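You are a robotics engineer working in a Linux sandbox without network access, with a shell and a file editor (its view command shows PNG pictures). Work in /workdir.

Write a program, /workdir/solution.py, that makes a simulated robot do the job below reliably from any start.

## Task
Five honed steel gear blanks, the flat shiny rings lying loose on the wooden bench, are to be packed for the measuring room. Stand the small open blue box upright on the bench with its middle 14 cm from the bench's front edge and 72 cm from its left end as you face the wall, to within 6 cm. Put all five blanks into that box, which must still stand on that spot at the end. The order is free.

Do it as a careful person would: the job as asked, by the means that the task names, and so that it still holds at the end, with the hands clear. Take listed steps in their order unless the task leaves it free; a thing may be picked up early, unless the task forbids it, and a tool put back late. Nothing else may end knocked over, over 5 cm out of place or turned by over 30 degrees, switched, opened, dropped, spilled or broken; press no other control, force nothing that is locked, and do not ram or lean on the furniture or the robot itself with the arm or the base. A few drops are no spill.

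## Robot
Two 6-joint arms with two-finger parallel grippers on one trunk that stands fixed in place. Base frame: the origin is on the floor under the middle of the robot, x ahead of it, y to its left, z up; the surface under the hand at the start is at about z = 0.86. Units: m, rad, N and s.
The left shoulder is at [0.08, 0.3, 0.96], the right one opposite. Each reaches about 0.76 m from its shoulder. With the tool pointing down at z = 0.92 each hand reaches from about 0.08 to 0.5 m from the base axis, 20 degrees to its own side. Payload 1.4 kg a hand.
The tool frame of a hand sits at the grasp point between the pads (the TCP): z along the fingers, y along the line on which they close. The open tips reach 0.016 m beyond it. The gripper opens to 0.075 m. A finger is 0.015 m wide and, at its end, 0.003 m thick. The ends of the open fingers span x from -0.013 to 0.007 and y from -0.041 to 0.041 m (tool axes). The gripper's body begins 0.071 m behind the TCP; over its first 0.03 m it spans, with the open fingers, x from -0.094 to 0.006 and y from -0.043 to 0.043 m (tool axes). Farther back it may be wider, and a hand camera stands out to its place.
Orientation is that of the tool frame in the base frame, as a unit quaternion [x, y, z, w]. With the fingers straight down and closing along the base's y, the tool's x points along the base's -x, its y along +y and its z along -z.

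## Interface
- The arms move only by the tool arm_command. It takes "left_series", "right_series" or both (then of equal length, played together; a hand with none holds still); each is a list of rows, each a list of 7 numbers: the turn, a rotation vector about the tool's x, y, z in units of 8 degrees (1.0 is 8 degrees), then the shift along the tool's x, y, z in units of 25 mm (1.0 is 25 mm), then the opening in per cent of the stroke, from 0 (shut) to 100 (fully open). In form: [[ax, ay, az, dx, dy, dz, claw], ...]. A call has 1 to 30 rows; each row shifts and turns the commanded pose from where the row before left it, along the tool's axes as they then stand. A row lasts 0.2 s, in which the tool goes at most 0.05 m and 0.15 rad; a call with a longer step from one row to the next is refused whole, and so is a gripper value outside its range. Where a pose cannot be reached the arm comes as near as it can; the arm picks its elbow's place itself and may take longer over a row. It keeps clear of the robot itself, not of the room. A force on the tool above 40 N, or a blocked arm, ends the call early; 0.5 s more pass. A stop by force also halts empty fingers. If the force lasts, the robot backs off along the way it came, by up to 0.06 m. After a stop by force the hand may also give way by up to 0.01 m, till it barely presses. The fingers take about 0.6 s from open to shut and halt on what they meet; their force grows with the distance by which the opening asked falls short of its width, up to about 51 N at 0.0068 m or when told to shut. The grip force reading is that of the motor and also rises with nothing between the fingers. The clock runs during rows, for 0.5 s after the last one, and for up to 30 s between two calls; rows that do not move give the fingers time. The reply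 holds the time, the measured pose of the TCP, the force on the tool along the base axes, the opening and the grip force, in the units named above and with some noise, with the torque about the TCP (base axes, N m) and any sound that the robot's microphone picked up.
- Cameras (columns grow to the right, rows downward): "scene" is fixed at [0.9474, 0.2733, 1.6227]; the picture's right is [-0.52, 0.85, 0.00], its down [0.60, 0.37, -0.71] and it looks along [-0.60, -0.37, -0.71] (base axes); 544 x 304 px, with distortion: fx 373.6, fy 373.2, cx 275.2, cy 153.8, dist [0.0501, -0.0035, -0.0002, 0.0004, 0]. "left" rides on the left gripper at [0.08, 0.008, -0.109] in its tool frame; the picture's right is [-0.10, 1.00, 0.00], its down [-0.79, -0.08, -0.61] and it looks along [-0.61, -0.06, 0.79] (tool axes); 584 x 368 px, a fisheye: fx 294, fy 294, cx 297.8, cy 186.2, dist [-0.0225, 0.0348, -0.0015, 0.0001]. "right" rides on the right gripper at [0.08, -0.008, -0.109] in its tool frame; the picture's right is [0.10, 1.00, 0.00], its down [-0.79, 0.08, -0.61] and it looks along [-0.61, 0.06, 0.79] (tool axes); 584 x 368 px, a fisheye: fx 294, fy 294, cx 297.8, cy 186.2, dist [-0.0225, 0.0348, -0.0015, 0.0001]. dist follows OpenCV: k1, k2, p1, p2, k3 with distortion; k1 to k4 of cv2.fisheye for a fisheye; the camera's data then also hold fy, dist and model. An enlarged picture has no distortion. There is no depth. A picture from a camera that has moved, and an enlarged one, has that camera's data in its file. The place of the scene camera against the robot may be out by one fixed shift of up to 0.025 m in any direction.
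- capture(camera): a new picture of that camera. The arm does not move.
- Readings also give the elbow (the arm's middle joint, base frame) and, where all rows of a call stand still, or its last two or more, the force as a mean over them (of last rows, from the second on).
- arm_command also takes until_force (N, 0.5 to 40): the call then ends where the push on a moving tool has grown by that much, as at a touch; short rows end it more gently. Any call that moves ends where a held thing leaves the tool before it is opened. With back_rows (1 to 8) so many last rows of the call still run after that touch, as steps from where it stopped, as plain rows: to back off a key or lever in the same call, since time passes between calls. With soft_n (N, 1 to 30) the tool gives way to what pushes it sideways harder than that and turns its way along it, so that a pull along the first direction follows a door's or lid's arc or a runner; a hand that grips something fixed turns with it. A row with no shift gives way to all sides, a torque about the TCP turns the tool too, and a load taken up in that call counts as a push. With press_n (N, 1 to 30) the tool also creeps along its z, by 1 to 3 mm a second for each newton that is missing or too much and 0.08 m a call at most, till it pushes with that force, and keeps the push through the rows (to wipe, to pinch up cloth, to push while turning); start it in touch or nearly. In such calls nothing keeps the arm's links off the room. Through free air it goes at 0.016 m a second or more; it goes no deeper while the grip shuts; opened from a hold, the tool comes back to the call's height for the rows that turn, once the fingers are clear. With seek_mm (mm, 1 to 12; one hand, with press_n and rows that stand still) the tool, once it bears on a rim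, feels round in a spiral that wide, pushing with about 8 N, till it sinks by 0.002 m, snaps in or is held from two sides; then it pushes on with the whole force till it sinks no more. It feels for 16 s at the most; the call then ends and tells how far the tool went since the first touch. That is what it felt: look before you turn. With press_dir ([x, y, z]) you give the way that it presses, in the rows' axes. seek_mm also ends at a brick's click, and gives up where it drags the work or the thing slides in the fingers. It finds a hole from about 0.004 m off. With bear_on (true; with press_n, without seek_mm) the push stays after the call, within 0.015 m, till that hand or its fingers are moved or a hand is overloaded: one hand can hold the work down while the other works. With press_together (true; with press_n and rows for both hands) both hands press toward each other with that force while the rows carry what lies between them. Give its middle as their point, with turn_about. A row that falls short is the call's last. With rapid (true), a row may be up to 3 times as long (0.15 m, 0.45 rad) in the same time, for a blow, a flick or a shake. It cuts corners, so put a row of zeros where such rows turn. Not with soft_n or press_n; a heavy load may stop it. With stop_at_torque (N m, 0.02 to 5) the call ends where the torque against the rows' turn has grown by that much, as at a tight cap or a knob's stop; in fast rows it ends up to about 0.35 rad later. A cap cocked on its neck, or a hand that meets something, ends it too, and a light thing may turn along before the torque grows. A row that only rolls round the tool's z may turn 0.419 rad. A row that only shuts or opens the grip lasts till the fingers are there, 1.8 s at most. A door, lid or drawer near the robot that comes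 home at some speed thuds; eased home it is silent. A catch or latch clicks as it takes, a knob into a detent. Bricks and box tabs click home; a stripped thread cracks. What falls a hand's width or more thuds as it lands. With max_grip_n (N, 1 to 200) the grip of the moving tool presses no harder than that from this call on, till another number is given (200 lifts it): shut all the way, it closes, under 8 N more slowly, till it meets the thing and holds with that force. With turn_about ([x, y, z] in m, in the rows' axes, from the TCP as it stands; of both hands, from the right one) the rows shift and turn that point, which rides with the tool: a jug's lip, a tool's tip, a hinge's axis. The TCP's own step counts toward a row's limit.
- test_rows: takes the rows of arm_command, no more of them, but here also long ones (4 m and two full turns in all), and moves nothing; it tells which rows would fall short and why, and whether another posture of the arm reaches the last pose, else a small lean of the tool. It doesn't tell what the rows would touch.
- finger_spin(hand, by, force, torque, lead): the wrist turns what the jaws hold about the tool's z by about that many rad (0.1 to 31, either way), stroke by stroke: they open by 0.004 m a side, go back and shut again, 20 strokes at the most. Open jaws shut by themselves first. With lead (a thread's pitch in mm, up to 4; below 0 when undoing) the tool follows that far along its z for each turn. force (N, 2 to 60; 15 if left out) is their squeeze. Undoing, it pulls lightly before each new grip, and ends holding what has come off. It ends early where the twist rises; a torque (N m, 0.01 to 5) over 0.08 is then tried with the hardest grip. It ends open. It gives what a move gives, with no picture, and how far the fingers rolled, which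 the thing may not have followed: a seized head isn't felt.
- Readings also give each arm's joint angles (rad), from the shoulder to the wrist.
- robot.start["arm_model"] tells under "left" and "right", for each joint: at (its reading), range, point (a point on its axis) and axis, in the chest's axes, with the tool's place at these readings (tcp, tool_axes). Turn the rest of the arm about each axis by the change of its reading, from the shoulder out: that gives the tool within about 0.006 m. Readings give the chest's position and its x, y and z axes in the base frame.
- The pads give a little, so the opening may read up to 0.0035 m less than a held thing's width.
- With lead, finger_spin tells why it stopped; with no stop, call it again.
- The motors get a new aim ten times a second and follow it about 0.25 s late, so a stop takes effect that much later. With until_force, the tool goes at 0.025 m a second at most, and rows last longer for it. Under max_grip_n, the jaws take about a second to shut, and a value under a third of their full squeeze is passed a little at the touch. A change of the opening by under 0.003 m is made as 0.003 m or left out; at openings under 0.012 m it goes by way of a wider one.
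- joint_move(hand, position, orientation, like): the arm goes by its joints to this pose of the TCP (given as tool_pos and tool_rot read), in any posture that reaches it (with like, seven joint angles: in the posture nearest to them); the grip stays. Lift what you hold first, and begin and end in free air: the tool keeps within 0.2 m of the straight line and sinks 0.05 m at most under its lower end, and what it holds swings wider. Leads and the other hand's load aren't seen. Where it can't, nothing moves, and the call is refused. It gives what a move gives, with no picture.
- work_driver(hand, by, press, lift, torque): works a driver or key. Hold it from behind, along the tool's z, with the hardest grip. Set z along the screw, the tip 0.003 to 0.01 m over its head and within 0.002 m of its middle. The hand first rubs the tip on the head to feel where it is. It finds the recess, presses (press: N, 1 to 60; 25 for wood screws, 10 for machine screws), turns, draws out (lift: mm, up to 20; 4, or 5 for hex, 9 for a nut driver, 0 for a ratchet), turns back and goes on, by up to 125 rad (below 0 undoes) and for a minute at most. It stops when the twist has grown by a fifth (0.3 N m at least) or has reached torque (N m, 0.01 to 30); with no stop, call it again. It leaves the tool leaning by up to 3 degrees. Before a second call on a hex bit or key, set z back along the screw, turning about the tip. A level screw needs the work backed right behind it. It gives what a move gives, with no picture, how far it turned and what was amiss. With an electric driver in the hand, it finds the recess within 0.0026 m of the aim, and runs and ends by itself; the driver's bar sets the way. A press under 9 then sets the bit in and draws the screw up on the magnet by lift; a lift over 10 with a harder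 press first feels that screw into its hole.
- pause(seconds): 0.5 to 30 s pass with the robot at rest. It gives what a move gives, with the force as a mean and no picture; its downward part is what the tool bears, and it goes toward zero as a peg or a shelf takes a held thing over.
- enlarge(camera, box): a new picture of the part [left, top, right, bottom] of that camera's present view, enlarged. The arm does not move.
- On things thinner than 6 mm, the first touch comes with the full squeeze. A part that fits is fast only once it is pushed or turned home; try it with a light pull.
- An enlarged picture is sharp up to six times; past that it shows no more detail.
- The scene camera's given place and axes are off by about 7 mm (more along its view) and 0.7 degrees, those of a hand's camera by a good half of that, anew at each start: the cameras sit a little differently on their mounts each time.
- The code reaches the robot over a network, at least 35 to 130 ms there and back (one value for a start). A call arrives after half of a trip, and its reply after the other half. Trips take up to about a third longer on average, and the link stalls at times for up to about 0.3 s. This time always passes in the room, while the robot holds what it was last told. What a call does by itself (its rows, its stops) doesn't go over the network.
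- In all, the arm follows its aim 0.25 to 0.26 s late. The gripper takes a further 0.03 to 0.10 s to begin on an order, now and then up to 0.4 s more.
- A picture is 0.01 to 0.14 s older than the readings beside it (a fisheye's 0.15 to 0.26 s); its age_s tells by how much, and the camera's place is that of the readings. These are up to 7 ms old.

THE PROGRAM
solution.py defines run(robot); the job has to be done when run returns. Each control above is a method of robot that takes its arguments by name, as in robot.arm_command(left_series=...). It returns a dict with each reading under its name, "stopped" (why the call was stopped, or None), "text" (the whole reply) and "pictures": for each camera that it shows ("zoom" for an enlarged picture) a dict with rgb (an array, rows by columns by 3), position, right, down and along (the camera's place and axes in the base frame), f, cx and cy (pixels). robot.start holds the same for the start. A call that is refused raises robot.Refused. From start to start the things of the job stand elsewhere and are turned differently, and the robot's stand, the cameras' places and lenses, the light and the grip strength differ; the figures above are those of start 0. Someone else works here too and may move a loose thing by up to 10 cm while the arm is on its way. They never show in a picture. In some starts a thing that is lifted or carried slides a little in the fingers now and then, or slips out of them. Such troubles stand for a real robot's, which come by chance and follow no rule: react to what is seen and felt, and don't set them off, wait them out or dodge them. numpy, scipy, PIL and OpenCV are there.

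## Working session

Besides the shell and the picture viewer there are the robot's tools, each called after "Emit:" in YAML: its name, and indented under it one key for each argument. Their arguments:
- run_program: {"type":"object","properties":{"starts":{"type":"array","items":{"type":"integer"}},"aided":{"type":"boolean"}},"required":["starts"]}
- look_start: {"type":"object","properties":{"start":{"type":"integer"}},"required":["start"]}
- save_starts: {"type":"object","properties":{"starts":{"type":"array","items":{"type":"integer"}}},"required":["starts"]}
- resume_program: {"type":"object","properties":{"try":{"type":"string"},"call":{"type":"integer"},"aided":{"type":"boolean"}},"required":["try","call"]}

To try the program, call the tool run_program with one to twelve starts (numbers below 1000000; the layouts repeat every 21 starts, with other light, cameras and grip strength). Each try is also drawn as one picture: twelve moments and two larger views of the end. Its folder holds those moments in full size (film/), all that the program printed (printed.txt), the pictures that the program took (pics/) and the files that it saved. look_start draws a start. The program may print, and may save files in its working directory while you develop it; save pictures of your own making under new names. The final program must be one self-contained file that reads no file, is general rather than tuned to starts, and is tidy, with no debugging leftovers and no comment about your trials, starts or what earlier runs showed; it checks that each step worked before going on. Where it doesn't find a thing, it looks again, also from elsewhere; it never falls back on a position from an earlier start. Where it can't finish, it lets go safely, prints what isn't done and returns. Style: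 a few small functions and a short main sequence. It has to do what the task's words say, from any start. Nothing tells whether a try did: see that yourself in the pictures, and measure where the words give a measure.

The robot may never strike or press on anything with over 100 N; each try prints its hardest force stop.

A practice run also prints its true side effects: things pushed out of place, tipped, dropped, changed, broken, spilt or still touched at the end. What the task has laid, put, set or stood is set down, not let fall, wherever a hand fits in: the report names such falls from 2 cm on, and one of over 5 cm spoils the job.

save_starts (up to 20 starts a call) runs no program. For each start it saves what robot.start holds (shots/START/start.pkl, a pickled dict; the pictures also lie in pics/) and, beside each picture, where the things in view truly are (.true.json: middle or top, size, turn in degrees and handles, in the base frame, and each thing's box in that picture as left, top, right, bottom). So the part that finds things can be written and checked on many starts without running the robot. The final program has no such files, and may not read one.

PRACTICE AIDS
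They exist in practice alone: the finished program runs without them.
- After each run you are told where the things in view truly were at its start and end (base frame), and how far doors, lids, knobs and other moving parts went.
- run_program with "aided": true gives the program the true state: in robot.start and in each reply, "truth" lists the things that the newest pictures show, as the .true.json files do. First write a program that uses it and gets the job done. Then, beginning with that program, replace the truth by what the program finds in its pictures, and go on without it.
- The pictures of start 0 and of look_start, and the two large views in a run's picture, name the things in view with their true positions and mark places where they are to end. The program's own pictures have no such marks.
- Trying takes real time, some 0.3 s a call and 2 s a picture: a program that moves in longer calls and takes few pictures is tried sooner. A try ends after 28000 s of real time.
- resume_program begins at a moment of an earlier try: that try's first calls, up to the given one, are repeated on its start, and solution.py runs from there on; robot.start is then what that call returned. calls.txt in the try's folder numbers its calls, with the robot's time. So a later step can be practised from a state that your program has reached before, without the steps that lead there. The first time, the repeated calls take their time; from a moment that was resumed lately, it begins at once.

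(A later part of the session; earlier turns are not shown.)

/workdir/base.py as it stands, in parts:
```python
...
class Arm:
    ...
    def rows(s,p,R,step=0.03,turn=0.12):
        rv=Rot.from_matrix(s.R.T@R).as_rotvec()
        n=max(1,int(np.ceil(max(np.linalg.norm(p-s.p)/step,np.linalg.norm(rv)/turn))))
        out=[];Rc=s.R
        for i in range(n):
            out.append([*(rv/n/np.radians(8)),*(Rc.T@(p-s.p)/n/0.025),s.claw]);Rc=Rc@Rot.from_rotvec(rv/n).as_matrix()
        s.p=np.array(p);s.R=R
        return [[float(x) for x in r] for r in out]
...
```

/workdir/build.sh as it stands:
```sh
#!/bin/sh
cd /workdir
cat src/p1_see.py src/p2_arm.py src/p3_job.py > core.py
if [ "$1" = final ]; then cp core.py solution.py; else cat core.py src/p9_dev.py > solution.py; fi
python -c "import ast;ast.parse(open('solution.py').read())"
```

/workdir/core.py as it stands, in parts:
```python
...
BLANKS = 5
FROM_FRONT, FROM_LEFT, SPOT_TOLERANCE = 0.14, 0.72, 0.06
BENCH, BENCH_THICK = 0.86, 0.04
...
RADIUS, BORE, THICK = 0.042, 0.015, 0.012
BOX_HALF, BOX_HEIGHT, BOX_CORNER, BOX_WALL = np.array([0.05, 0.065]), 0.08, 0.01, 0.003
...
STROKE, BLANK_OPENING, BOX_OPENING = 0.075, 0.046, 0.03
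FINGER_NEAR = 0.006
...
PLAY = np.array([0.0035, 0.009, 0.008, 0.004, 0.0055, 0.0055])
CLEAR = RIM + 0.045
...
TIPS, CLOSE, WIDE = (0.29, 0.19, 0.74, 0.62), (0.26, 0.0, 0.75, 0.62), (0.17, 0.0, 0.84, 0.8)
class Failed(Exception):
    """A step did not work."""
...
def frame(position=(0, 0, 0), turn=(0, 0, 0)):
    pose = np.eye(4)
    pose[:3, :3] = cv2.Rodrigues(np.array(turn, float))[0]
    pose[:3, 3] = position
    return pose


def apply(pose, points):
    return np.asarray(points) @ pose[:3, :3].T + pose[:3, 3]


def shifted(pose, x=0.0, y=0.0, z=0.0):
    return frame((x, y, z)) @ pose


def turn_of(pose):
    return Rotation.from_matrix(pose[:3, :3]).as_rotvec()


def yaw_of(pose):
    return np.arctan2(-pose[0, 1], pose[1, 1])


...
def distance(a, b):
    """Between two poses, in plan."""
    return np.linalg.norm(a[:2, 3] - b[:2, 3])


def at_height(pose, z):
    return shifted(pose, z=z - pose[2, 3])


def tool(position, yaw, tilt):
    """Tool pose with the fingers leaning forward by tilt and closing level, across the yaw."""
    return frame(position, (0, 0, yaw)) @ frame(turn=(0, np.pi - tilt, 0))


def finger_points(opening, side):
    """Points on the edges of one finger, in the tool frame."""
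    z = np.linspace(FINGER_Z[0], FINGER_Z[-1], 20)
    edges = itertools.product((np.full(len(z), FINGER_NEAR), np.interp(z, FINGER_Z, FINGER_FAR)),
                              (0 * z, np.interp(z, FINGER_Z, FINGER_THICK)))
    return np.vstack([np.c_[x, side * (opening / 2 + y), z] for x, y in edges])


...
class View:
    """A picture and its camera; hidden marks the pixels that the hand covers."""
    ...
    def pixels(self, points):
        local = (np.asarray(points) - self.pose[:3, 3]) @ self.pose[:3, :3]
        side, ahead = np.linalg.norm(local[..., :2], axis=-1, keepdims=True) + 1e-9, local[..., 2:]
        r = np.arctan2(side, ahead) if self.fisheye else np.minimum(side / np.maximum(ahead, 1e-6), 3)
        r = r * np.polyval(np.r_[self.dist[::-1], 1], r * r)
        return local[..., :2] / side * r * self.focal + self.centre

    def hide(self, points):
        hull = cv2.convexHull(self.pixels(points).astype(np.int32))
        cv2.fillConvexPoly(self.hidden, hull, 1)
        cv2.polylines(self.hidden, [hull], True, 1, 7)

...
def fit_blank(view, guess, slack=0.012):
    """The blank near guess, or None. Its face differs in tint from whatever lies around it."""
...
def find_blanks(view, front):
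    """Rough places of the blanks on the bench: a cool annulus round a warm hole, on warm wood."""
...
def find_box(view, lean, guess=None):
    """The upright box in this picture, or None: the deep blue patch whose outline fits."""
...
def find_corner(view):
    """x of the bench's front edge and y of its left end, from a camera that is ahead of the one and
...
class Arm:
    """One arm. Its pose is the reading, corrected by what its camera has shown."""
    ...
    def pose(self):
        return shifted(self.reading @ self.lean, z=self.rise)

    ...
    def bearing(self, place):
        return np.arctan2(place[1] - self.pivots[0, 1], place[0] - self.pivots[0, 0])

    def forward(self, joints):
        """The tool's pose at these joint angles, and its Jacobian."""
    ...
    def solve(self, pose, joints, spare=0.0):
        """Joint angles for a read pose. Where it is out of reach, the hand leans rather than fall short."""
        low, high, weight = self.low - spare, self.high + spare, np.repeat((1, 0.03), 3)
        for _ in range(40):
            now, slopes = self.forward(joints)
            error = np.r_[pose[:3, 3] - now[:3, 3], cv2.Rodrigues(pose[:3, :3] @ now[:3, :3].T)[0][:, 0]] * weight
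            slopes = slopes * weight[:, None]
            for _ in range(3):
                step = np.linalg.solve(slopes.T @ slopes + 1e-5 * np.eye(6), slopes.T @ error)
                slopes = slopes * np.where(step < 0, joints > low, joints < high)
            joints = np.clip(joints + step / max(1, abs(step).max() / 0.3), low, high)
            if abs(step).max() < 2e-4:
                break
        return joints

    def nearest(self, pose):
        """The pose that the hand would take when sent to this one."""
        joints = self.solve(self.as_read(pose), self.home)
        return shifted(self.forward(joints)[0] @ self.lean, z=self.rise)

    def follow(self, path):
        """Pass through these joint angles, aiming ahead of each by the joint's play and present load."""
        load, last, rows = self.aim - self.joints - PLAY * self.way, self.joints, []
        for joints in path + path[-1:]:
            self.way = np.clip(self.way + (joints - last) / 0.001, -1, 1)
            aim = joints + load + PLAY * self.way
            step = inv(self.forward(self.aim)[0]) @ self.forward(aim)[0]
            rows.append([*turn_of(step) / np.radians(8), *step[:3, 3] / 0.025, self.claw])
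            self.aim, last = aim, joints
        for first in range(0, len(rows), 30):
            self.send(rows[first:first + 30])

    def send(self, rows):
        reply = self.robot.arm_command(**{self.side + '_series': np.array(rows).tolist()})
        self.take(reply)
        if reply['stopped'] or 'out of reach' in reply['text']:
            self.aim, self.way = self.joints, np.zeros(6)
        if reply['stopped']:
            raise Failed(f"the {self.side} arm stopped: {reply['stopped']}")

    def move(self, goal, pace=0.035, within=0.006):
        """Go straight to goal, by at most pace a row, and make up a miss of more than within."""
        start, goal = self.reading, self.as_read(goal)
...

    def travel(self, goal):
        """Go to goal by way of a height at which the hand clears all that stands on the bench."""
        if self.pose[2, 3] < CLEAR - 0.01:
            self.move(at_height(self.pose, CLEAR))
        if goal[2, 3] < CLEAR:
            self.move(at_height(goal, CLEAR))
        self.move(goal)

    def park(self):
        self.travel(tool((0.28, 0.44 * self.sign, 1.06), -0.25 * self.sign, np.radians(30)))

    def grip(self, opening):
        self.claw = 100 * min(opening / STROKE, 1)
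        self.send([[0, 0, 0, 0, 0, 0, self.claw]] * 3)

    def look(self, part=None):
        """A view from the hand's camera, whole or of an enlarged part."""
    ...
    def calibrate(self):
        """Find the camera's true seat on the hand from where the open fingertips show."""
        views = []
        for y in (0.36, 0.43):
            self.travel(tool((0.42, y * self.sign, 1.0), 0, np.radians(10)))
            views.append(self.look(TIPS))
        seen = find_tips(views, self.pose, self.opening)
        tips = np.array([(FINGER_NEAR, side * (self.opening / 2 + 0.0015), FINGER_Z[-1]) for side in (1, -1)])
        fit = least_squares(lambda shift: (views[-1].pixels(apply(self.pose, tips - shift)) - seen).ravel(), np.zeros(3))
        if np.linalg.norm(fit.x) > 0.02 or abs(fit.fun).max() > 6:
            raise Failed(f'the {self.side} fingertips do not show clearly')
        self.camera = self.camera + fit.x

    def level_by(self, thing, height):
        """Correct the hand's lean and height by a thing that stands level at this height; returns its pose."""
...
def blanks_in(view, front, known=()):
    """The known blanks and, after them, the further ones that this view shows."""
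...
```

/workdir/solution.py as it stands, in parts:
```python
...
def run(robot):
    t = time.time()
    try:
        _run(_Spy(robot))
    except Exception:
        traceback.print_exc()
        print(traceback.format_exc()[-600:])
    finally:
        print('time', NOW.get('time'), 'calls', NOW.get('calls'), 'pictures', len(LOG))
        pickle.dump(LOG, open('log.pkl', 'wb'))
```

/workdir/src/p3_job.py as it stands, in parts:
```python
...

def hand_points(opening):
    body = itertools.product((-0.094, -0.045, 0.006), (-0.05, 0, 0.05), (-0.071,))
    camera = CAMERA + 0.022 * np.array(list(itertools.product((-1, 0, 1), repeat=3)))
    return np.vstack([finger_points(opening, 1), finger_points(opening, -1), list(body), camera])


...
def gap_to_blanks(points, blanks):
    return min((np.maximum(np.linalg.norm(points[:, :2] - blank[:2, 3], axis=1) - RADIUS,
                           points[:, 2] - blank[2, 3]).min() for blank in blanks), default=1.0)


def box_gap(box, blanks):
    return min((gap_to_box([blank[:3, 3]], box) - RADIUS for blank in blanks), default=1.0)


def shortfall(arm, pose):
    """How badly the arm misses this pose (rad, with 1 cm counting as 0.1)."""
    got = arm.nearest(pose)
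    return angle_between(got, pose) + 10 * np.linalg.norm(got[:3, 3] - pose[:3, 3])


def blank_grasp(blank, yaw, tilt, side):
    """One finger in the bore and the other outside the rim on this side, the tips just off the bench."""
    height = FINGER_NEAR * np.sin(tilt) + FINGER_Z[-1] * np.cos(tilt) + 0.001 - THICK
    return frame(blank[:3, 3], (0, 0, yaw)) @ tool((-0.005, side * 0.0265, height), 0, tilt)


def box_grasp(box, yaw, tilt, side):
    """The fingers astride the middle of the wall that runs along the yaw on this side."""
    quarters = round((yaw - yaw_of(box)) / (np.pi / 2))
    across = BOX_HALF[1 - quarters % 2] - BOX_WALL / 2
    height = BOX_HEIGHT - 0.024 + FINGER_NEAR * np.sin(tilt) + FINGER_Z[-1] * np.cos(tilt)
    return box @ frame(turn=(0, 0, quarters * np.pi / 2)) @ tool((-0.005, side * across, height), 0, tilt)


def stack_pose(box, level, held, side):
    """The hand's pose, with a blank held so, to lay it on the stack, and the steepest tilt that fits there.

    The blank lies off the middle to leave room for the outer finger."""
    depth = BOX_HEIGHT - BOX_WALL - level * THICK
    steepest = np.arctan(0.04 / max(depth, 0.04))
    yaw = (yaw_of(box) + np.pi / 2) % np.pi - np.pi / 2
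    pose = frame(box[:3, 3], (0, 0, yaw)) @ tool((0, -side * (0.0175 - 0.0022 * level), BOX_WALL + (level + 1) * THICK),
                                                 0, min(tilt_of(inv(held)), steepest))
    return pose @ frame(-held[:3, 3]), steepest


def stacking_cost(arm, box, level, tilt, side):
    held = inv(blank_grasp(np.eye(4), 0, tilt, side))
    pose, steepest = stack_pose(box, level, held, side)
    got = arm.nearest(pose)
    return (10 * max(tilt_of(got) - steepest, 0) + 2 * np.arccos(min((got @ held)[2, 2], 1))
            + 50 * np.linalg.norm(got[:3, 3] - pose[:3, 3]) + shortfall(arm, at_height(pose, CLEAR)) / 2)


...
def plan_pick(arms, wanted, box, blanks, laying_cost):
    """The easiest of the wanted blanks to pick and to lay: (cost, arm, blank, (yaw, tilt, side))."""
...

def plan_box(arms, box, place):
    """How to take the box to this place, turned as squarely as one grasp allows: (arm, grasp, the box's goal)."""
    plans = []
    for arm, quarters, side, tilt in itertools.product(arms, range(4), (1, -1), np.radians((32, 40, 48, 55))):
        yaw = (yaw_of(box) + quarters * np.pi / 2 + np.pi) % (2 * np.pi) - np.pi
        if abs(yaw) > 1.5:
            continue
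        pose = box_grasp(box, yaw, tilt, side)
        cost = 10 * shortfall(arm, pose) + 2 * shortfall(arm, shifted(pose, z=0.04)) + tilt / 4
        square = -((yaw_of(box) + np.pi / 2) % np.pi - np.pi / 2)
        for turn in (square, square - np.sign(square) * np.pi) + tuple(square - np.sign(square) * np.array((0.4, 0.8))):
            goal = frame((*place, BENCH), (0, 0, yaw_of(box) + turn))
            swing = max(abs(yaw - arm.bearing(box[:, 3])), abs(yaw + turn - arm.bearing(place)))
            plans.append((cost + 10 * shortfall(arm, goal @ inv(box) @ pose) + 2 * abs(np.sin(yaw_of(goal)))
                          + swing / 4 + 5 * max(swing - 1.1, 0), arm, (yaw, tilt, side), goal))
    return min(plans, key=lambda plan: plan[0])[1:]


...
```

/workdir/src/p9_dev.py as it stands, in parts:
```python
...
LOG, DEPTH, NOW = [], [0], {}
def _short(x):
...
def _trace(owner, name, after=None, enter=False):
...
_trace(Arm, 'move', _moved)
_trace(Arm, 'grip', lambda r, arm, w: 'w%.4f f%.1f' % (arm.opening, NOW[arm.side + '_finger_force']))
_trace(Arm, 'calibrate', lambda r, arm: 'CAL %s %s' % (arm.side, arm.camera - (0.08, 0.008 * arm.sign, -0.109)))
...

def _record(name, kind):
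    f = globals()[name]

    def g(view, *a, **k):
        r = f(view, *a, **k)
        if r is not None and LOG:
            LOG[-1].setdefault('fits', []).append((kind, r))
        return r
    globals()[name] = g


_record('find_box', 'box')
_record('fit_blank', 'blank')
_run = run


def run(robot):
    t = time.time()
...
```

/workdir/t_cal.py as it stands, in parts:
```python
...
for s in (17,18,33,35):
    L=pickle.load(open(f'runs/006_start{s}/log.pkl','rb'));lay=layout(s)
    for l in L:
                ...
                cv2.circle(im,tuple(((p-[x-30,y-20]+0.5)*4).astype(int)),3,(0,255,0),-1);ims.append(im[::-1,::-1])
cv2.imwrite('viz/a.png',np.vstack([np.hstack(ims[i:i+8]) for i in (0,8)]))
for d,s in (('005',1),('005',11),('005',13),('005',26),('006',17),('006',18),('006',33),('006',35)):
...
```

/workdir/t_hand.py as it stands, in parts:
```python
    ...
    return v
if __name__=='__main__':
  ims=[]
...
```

```bash
cd /workdir && python - <<'E'
s=open('src/p9_dev.py').read()
s=s.replace("_run = run\n","""

def _record(name, kind):
    f = globals()[name]

    def g(view, *a, **k):
        r = f(view, *a, **k)
        if r is not None and LOG:
            LOG[-1].setdefault('fits', []).append((kind, r))
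        return r
    globals()[name] = g


_record('find_box', 'box')
_record('fit_blank', 'blank')
_run = run
""").replace("        traceback.print_exc()\n","")
open('src/p9_dev.py','w').write(s)
E
cat > lg.py <<'E'
from core import *
import pickle,sys,glob
np.set_printoptions(precision=4,suppress=True,linewidth=190)
def load(d): return pickle.load(open(sorted(glob.glob(f'/workdir/runs/{d}'))[-1]+'/log.pkl','rb'))
def view(l):
    v=View(l['pic'])
    if 'cam' in l:
        v.pose=l['cam']
        for s in(-1,1): v.hide(apply(l['hand'],finger_points(l['opening'],s)))
    return v
def draw(im,v,pose,kind,col=(0,255,0)):
    pts=(box_outline if kind=='box' else blank_outline)(apply(inv(pose),v.pose[:3,3]))[0]
    for p in v.pixels(apply(pose,pts)):
        if np.all(abs(p)<3000): cv2.circle(im,tuple(np.round(p*16).astype(int)),14,col,-1,cv2.LINE_AA,4)
def image(l,fits=None,label='',mask=False):
    im=l['pic']['rgb'][:,:,::-1].copy();v=view(l)
    if mask: im[v.hidden>0]//=2
    for k,p in (l.get('fits',[]) if fits is None else fits): draw(im,v,p,k)
    if l['side']!='scene': im=im[::-1,::-1].copy()
    cv2.putText(im,label,(5,20),0,0.7,(0,255,255),2)
    return im
def sheet(ims,nc=4,W=480,out='viz/a.png'):
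    ims=[cv2.resize(im,None,fx=W/im.shape[1],fy=W/im.shape[1],interpolation=cv2.INTER_AREA) for im in ims];rows=[]
    for i in range(0,len(ims),nc):
        r=ims[i:i+nc];o=np.zeros((max(x.shape[0] for x in r),W*nc,3),np.uint8)
        for k,x in enumerate(r):o[:x.shape[0],k*W:k*W+x.shape[1]]=x
        rows.append(o)
    cv2.imwrite(out,np.vstack(rows))
if __name__=='__main__':
    L=load(sys.argv[1]);idx=[]
    for a in sys.argv[2].split(','):
        if a[0].isdigit(): idx+=list(range(int(a.split('-')[0]),int(a.split('-')[-1])+1))
        else: idx+=[i for i,l in enumerate(L) if l['tag']==a]
    sheet([image(L[i],label=f"L{i} {L[i]['tag']}") for i in idx if i<len(L)],*map(int,sys.argv[3:]))
E
python - <<'E'
from lg import *
L=load('007_start2');ims=[]
for i in (6,7,11,12,13,14):
    v=view(L[i]);b=find_box(v,0.06);F=[('box',b)] if b is not None else []
    F+=[('blank',x) for x in blanks_in(v,0.34)]
    print(i,v.score,b[:3,3]);ims.append(image(L[i],F,str(i),True))
sheet(ims,3,580)
E
```

```text
6 0.9705882352941176 [ 0.6167 -0.0499  0.8559]Traceback (most recent call last):
  File "<stdin>", line 6, in <module>
TypeError: 'NoneType' object is not subscriptable
```

View /workdir/viz/a.png

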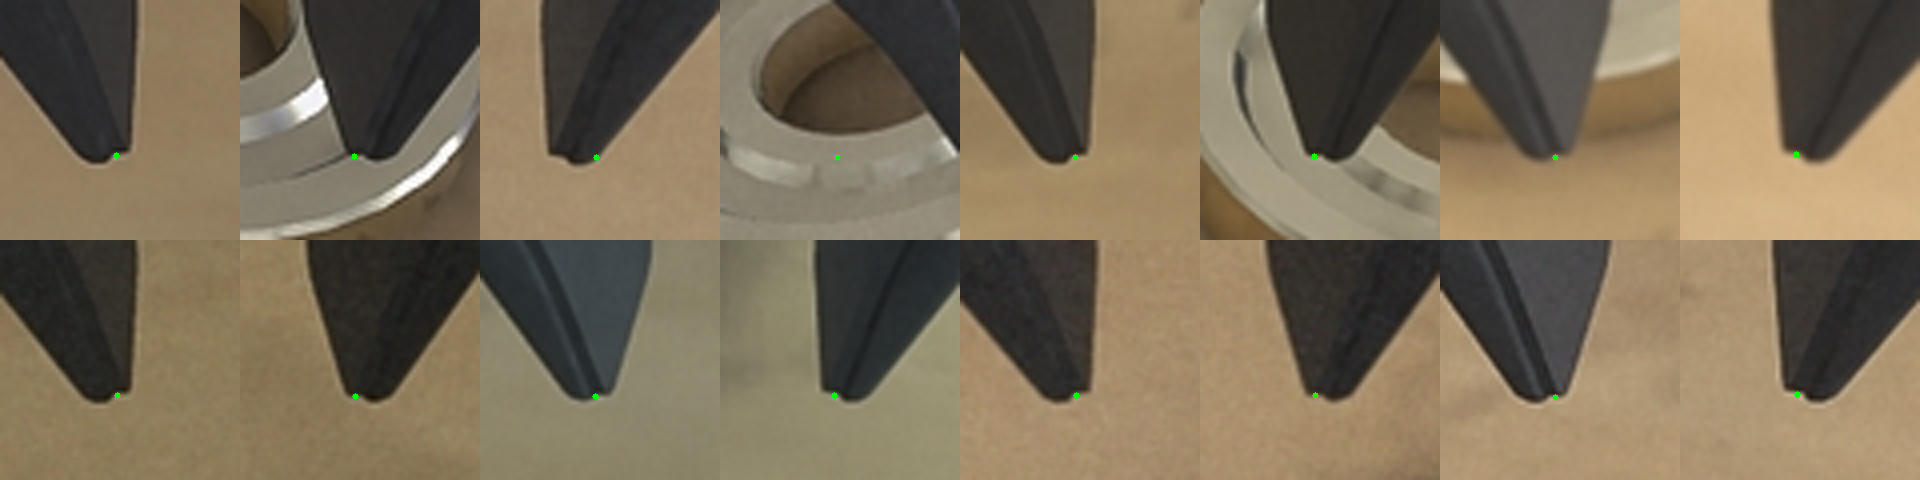

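```bash
cd /workdir && python - <<'E'
from lg import *
L=load('007_start2');ims=[]
for i in (6,7,11,12,13,14):
    v=view(L[i]);b=find_box(v,0.06);F=[('box',b)] if b is not None else []
    print(i,v.score,None if b is None else b[:3,3])
    F+=[('blank',x) for x in blanks_in(v,0.34)]
    ims.append(image(L[i],F,str(i),True))
sheet(ims,3,580)
E
```

```text
6 0.9857142857142858 [ 0.6167 -0.0499  0.8559]
7 0.53125 None
11 0.9836065573770492 [ 0.6331 -0.0402  0.8677]
12 1.0 [ 0.723  -0.0936  0.8885]
13 1.0 [ 0.7101 -0.1061  0.8395]
14 1.0 [ 0.718  -0.1023  0.8605]
```

View /workdir/viz/a.png

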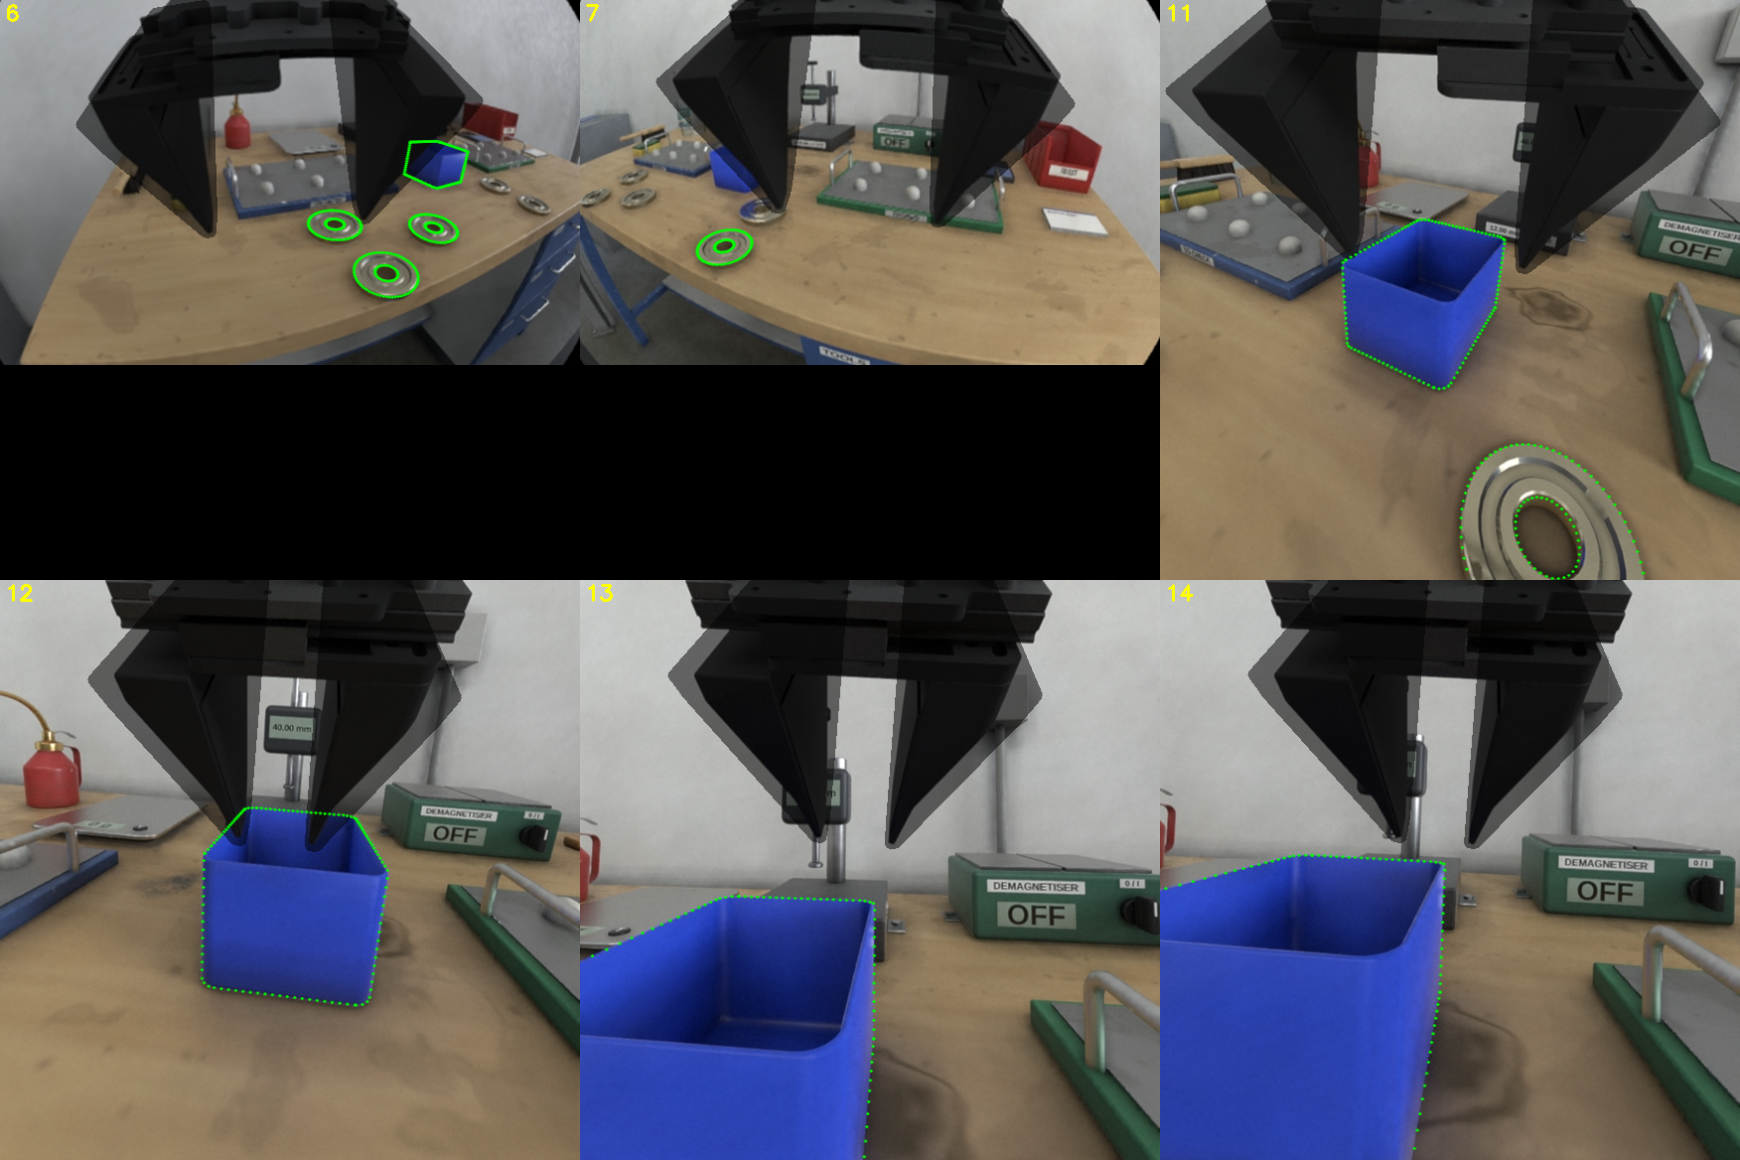

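```bash
cd /workdir && python - <<'E'
s=open('src/p2_arm.py').read()
a=s.index("    def follow(");b=s.index("    def send(")
s=s[:a]+'''    def follow(self, path):
        """Pass through these joint angles, aiming ahead of each by the joints' play and present load."""
        load, aims = self.aim - self.joints - PLAY * self.way, []
        for last, joints in zip([self.joints] + path, path + path[-1:]):
            self.way = np.clip(self.way + (joints - last) / 0.001, -1, 1)
            aims.append(joints + load + PLAY * self.way)
        self.aim_at(aims)

    def relax(self):
        """Stop pressing on whatever bears the hand."""
        self.way = np.zeros(6)
        self.aim_at([(self.aim + self.joints) / 2, self.joints])

    def aim_at(self, aims):
        poses = [self.forward(joints)[0] for joints in [self.aim] + aims]
        steps = [inv(a) @ b for a, b in zip(poses, poses[1:])]
        rows = [[*turn_of(step) / np.radians(8), *step[:3, 3] / 0.025, self.claw] for step in steps]
        self.aim = aims[-1]
        for first in range(0, len(rows), 30):
            self.send(rows[first:first + 30])

'''+s[b:]
a=s.index("        for _ in range(3):\n            if np.linalg.norm(self.forward(path[-1])");b=s.index("    def travel(")
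s=s[:a]+'''        before = np.inf
        while within < (miss := np.linalg.norm((self.forward(path[-1])[0] - self.reading)[:3, 3])) < 0.7 * before:
            self.follow(path[-1:])
            before = miss

    def lower(self, goal):
        """Go down over goal in short stages until something bears the hand; returns how far above goal that is."""
        while self.pose[2, 3] > goal[2, 3] - 0.04:
            height = self.pose[2, 3]
            self.move(at_height(goal, height - 0.014), pace=0.012, within=np.inf)
            if height - self.pose[2, 3] < 0.005:
                break
        return self.pose[2, 3] - goal[2, 3]

'''+s[b:]
s=s.replace("tool((0.28, 0.44 * self.sign, 1.06), -0.25 * self.sign, np.radians(30))","tool((0.3, 0.33 * self.sign, 1.08), -0.15 * self.sign, np.radians(34))")
s=s.replace("side * (self.opening / 2 + 0.0015)","side * (self.opening / 2 + 0.0016)")
open('src/p2_arm.py','w').write(s)

s=open('src/p3_job.py').read()
a=s.index("def plan_box(")
s=s[:a]+'''def plan_box(arms, box, place, blanks):
    """How to take the box to this place, turned as squarely as one grasp allows: (arm, grasp, its new yaw)."""
    plans = []
    for arm, quarters, side, tilt in itertools.product(arms, range(4), (1, -1), np.radians((32, 40, 48, 55, 62))):
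        yaw = (yaw_of(box) + quarters * np.pi / 2 + np.pi) % (2 * np.pi) - np.pi
        if abs(yaw) > 1.5:
            continue
        pose = box_grasp(box, yaw, tilt, side)
        cost = 10 * shortfall(arm, pose) + 2 * shortfall(arm, shifted(pose, z=0.045)) + tilt / 4
        square = -skew_of(box)
        for turn in square - np.sign(square) * np.array((0, 0.4, 0.8, np.pi)):
            end = frame((*place, BENCH), (0, 0, yaw_of(box) + turn)) @ inv(box) @ pose
            swing = max(abs(yaw - arm.bearing(box[:, 3])), abs(yaw + turn - arm.bearing(place)))
            gap = min(gap_to_blanks(apply(p, hand_points(BOX_OPENING)), blanks) for p in (pose, end))
            plans.append((cost + 10 * shortfall(arm, end) + 2 * abs(np.sin(turn - square)) + 40 * max(0.01 - gap, 0)
                          + swing / 4 + 5 * max(swing - 1.1, 0), arm, (yaw, tilt, side), yaw_of(box) + turn))
    return min(plans, key=lambda plan: plan[0])[1:]


# ---------------------------------------------------------------- looking

def find_spot(arm):
    """The box's spot, measured from the bench's front left corner with the left hand's camera."""
    x, y = 0.32, 0.46
    for _ in range(5):
        arm.travel(tool((x, y, 1.02), 0.15, np.radians(15)))
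        front, end = find_corner(arm.look())
        if end is not None and end - y < 0.18:
            return np.array([front + FROM_FRONT, end - FROM_LEFT])
        x, y = front, min(y + 0.12 if end is None else end - 0.12, 0.75)
    raise Failed("the bench's left end is not to be seen")


def blanks_in(views, front):
    """The blanks that these views show, each as seen from nearest."""
    sightings, blanks = [], []
    for view in views:
        fits = (fit_blank(view, frame((x, y, BENCH + THICK))) for x, y in find_blanks(view, front))
        sightings += [(distance(fit, view.pose), fit) for fit in fits if fit is not None]
    for _, blank in sorted(sightings, key=lambda sighting: sighting[0]):
        if all(distance(blank, other) > 1.6 * RADIUS for other in blanks):
            blanks.append(blank)
    return blanks


def survey(arms, front, expected):
    """The loose blanks, roughly; looks from elsewhere until as many show as expected."""
    for arm in arms:
        arm.park()
    views = [arm.look() for arm in arms]
    for (x, y, yaw), arm in itertools.product(((0.38, 0.2, -0.3), (0.36, 0.36, 0.4), (0.5, 0.18, 0.0)), arms):
        if len(blanks_in(views, front)) >= expected:
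            break
        arm.travel(tool((x, y * arm.sign, 1.05), yaw * arm.sign, np.radians(33)))
        views.append(arm.look())
        arm.park()
    return [frame((*blank[:2, 3], BENCH + THICK)) for blank in blanks_in(views, front)]


def sight_blank(arm, guess, front, leeway=0.02):
    """The blank at guess as the hand's camera shows it now."""
    for part in (CLOSE, None):
        for blank in blanks_in([arm.look(part)], front):
            if distance(blank, guess) < leeway:
                return arm.level_by(blank, BENCH + THICK)
    raise Failed('a blank is no longer where it was seen')


def sight_box(arm, guess, leeway=0.025):
    """The box at guess as the hand's camera shows it now."""
    for part in (None, WIDE):
        box = find_box(arm.look(part), 0.06, guess)
        if box is not None and distance(box, guess) < leeway:
            return arm.level_by(box, BENCH)
    raise Failed('the box is no longer where it was seen')


def sight_held(arm, held):
    """How the blank now sits in the fingers."""
    if arm.opening < 0.015:
        raise Failed('a blank slipped out of the fingers')
    blank = fit_blank(arm.look(CLOSE), arm.pose @ held)
    return held if blank is None else inv(arm.pose) @ blank


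def face(arm, place, yaw):
    """Bring the camera to where it has all of the box in view, if that stands at this place."""
    arm.travel(frame((*place[:2], BENCH), (0, 0, yaw)) @ tool((-0.1, 0, 0.15), 0, np.radians(33)))


def inspect_box(robot, arms, guess):
    """Find the box, and look at it closely with the nearer hand: (that arm, the box)."""
    rough = find_box(View(robot.capture(camera='scene')['pictures']['scene']), 0.02)
    for place in [pose[:2, 3] for pose in (rough, guess) if pose is not None] + [(0.6, -0.1), (0.6, 0.1)]:
        arm = max(arms, key=lambda arm: arm.sign * place[1])
        face(arm, place, arm.bearing(place))
        box = find_box(arm.look(), 0.08)
        if box is not None:
            face(arm, box[:, 3], arm.bearing(box[:, 3]))
            return arm, sight_box(arm, box, 0.04)
        arm.park()
    raise Failed('the box is not to be seen standing upright')


# ---------------------------------------------------------------- handling

def close_in(arm, thing, sight, grasp_of, above):
    """Bring the open hand over a thing, look until it is right above it, go down and grip. Returns the thing."""
    for _ in range(5):
        arm.move(shifted(grasp_of(thing), z=above), pace=0.025, within=0.003)
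        thing = sight(thing)
        goal = grasp_of(thing)
        if np.linalg.norm((shifted(goal, z=above) - arm.pose)[:3, 3]) < 0.006:
            arm.move(goal, pace=0.012, within=0.0015)
            if np.linalg.norm((goal - arm.pose)[:3, 3]) > 0.006:
                raise Failed('the fingers came down on something')
            arm.grip(0)
            return thing
    raise Failed('the hand does not settle over its aim')


def release(arm):
    arm.relax()
    arm.grip(arm.opening + 0.009)
    arm.move(at_height(arm.pose, CLEAR), pace=0.015)


def carry_box(arm, box, grasp, place, yaw):
    arm.claw = 100 * BOX_OPENING / STROKE
    face(arm, box[:, 3], grasp[0])
    seen = sight_box(arm, box, 0.04)
    yaw += np.pi * round((yaw_of(seen) - yaw_of(box)) / np.pi)
    arm.move(at_height(box_grasp(seen, *grasp), CLEAR))
    box = close_in(arm, seen, lambda guess: sight_box(arm, guess), lambda seen: box_grasp(seen, *grasp), 0.045)
    yaw += np.pi * round((yaw_of(box) - yaw_of(seen)) / np.pi)
    start = arm.pose
    end = frame((*place, BENCH), (0, 0, yaw)) @ inv(box) @ start
    arm.move(shifted(start, z=0.03), pace=0.015)
    arm.move(shifted(start, x=(end[0, 3] - start[0, 3]) / 3, z=0.03), pace=0.025)
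    arm.move(shifted(end, z=0.03), pace=0.025, within=0.004)
    arm.lower(end)
    release(arm)


def pick_blank(arm, blank, grasp, front):
    """Grip and lift a blank; returns its pose in the hand."""
    arm.claw = 100 * BLANK_OPENING / STROKE
    arm.travel(at_height(blank_grasp(blank, *grasp), CLEAR))
    blank = sight_blank(arm, blank, front, 0.04)
    blank = close_in(arm, blank, lambda guess: sight_blank(arm, guess, front),
                     lambda seen: blank_grasp(seen, *grasp), 0.03)
    if not 0.022 < arm.opening < 0.036:
        raise Failed('the fingers did not close on a blank')
    held = inv(arm.pose) @ blank
    arm.move(shifted(arm.pose, z=0.03), pace=0.012)
    return sight_held(arm, held)


def stack_blank(arm, held, side, box, level):
    """Carry the held blank low to the box, lift it over the rim and lay it on the stack. Returns the box."""
    goal = stack_pose(box, level, held, side)[0]
    away = (arm.pose @ held)[:2, 3] - box[:2, 3]
    if np.linalg.norm(away) > 0.19:
        arm.move(at_height(shifted(goal, *0.17 * away / np.linalg.norm(away)), arm.pose[2, 3]), pace=0.025)
    arm.move(at_height(arm.pose, CLEAR), pace=0.02)
    arm.move(at_height(shifted(goal, x=-0.05), CLEAR), pace=0.025)
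    for _ in range(8):
        box, held = sight_box(arm, box, 0.04), sight_held(arm, held)
        goal = stack_pose(box, level, held, side)[0]
        if distance(arm.pose, goal) < 0.004 and arm.lower(goal) < 0.018:
            release(arm)
            return box
        arm.move(at_height(arm.pose, CLEAR - 0.008), pace=0.02)
        arm.move(at_height(goal, CLEAR - 0.008), pace=0.02, within=0.002)
    raise Failed('a blank does not go into the box')


# ---------------------------------------------------------------- the job

class Job:
    def __init__(self, robot):
        self.robot, self.arms = robot, [Arm(robot, 'left'), Arm(robot, 'right')]
        self.spot = self.front = self.box = None
        self.packed, self.box_stands = 0, False

    def get_bearings(self):
        for arm in self.arms:
            arm.calibrate()
        self.arms[1].park()
        self.spot = find_spot(self.arms[0])
        self.front = self.spot[0] - FROM_FRONT
        self.arms[0].park()

    def stand_box(self):
        """Check the box, and take it to its spot if it is not there."""
        arm, self.box = inspect_box(self.robot, self.arms, self.box)
        self.box_stands = np.linalg.norm(self.box[:2, 3] - self.spot) < 0.035 and abs(skew_of(self.box)) < 0.15
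        if self.box_stands:
            return
        face(arm, self.spot, arm.bearing(self.spot))
        blanks = blanks_in([arm.look()], self.front)
        arm.park()
        shifts = [s for s in itertools.product(np.arange(-0.02, 0.021, 0.005), repeat=2) if np.hypot(*s) < 0.021]
        place = min(self.spot + shifts, key=lambda p: np.linalg.norm(p - self.spot)
                    + 3 * max(0.025 - box_gap(frame((*p, BENCH)), blanks), 0))
        arm, grasp, yaw = plan_box(self.arms, self.box, place, blanks)
        carry_box(arm, self.box, grasp, place, yaw)
        arm.park()

    def pack_blank(self):
        blanks = survey(self.arms, self.front, BLANKS - self.packed)
        if not blanks:
            raise Failed('no further blank is to be seen')
        _, arm, blank, grasp = plan_pick(self.arms, blanks, self.box, blanks,
                                         lambda arm, tilt, side: stacking_cost(arm, self.box, self.packed, tilt, side))
        held = pick_blank(arm, blank, grasp, self.front)
        self.box = stack_blank(arm, held, grasp[2], self.box, self.packed)
        self.packed += 1

    def let_go(self):
        for arm in self.arms:
            if arm.claw == 0:
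                if arm.opening > 0.015:
                    arm.lower(at_height(arm.pose, BENCH + 0.017))
                release(arm)
            arm.park()
        self.box_stands = False


def run(robot):
    job = Job(robot)
    job.get_bearings()
    for _ in range(14):
        try:
            if not job.box_stands:
                job.stand_box()
            elif job.packed < BLANKS:
                job.pack_blank()
            else:
                break
        except Failed as trouble:
            print(trouble)
            job.let_go()
    for arm in job.arms:
        arm.park()
    arm, box = inspect_box(robot, job.arms, job.box)
    arm.move(tool((box[0, 3] + 0.02, box[1, 3], 1.0), 0, np.radians(20)))
    arm.look(), arm.look(WIDE)
    arm.park()
'''
s=s.replace('''def hand_points(''','''def skew_of(box):
    """The box's turn from standing with its long sides along the bench."""
    return (yaw_of(box) + np.pi / 2) % np.pi - np.pi / 2


def hand_points(''')
s=s.replace("""    yaw = (yaw_of(box) + np.pi / 2) % np.pi - np.pi / 2
    pose = frame(box[:3, 3], (0, 0, yaw))""","""    pose = frame(box[:3, 3], (0, 0, skew_of(box)))""")
s=s.replace("height = BOX_HEIGHT - 0.024 + FINGER_NEAR","height = BOX_HEIGHT - min(0.024, 0.035 / np.tan(tilt)) + FINGER_NEAR")
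open('src/p3_job.py','w').write(s)
s=open('src/p9_dev.py').read()
s=s.replace("_trace(Arm, 'grip'","_trace(Arm, 'lower')\n_trace(Arm, 'relax', lambda r, arm: _short(arm.pose))\n_trace(Arm, 'grip'")
open('src/p9_dev.py','w').write(s)
E
./build.sh && python - <<'E'
from core import *
import pickle
class R: pass
r=R();r.start=pickle.load(open('shots/0/start.pkl','rb'));a=Arm(r,'left')
p=tool((0.3, 0.33, 1.08), -0.15, np.radians(34));print(shortfall(a,p),a.solve(p,a.home))
E
```

```text
4.746461521455731e-06 [-0.20604739 -0.39799893  1.79475231  1.18109482  1.37459335 -0.29892817]
```

Emit:
run_program:
  starts: [2]
  aided: true

```text
start 2: the program ran to its end; ended at 455 s after 319 calls; force stops 0; side effects: work blank is still touched; picture: runs/008_start2/film.png
truly, at the start (base frame, m): sample box middle [0.628, -0.05, 0.9], turned 90.0 degrees; checking bench top top [0.74, -0.08, 0.86], turned 90.0 degrees; honed gear blank middle [0.379, 0.269, 0.866], turned 90.0 degrees; honed gear blank middle [0.508, 0.28, 0.866], turned -160.0 degrees; honed gear blank middle [0.399, -0.191, 0.866], turned -22.0 degrees; honed gear blank middle [0.513, -0.18, 0.866], turned -86.0 degrees; honed gear blank middle [0.437, 0.129, 0.866], turned -160.0 degrees; green peg tray middle [0.688, -0.415, 0.893], turned -90.0 degrees; top bench drawer middle [0.546, -0.57, 0.71], slid to 0.0 (shut 0.0, open 0.42); blue peg tray middle [0.688, 0.255, 0.893], turned -90.0 degrees; sponge middle [0.688, 0.5, 0.876]
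truly, at the end (base frame, m): sample box middle [0.484, 0.013, 0.9], turned -180.0 degrees; checking bench top top [0.74, -0.08, 0.86], turned 90.0 degrees; honed gear blank middle [0.485, 0.003, 0.894], turned 89.0 degrees; honed gear blank middle [0.486, -0.003, 0.87], turned -162.0 degrees; honed gear blank middle [0.399, -0.191, 0.866], turned -22.0 degrees; honed gear blank middle [0.479, 0.017, 0.909], turned -106.0 degrees; honed gear blank middle [0.485, -0.004, 0.882], turned -155.0 degrees; blue peg tray middle [0.688, 0.255, 0.893], turned -90.0 degrees
truly, parts that move: top bench drawer slides from 0 (shut) to 420 (open) mm: 0 at the start, 0 to 0 on the way, 0 at the end; gauge plunger slides from 0 (shut) to 28 (open) mm: -0 at the start, -0 to -0 on the way, -0 at the end; demagnetiser switch turns from 0 (shut) to 90 (open) degrees: 0 at the start, 0 to 0 on the way, 0 at the end; parts scale tare button slides from 0 (shut) to 2 (open) mm: -0 at the start, -0 to -0 on the way, -0 at the end
the fingers came down on something
the fingers came down on something
the right arm stopped: stopped in row 12 (right hand): the held thing left the tool; the commanded pose is now the measured one
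a blank is no longer where it was seen
the right arm stopped: stopped in row 4 (right hand): the held thing left the tool; the commanded pose is now the measured one
^^^^^^^^^^^^^^^^^^^^^^^^^^
  File "solution.py", line 390, in aim_at
    self.send(rows[first:first + 30])
    ~~~~~~~~~^^^^^^^^^^^^^^^^^^^^^^^^
  File "solution.py", line 393, in send
    reply = self.robot.arm_command(**{self.side + '_series': np.array(rows).tolist()})
  File "solution.py", line 867, in call
    r = getattr(self._r, name)(**k)
           ~~~~~~~~~~~~^^
Refused: row 1 steps farther than a row can; nothing moved

time 454.4 calls 318 pictures 96
```

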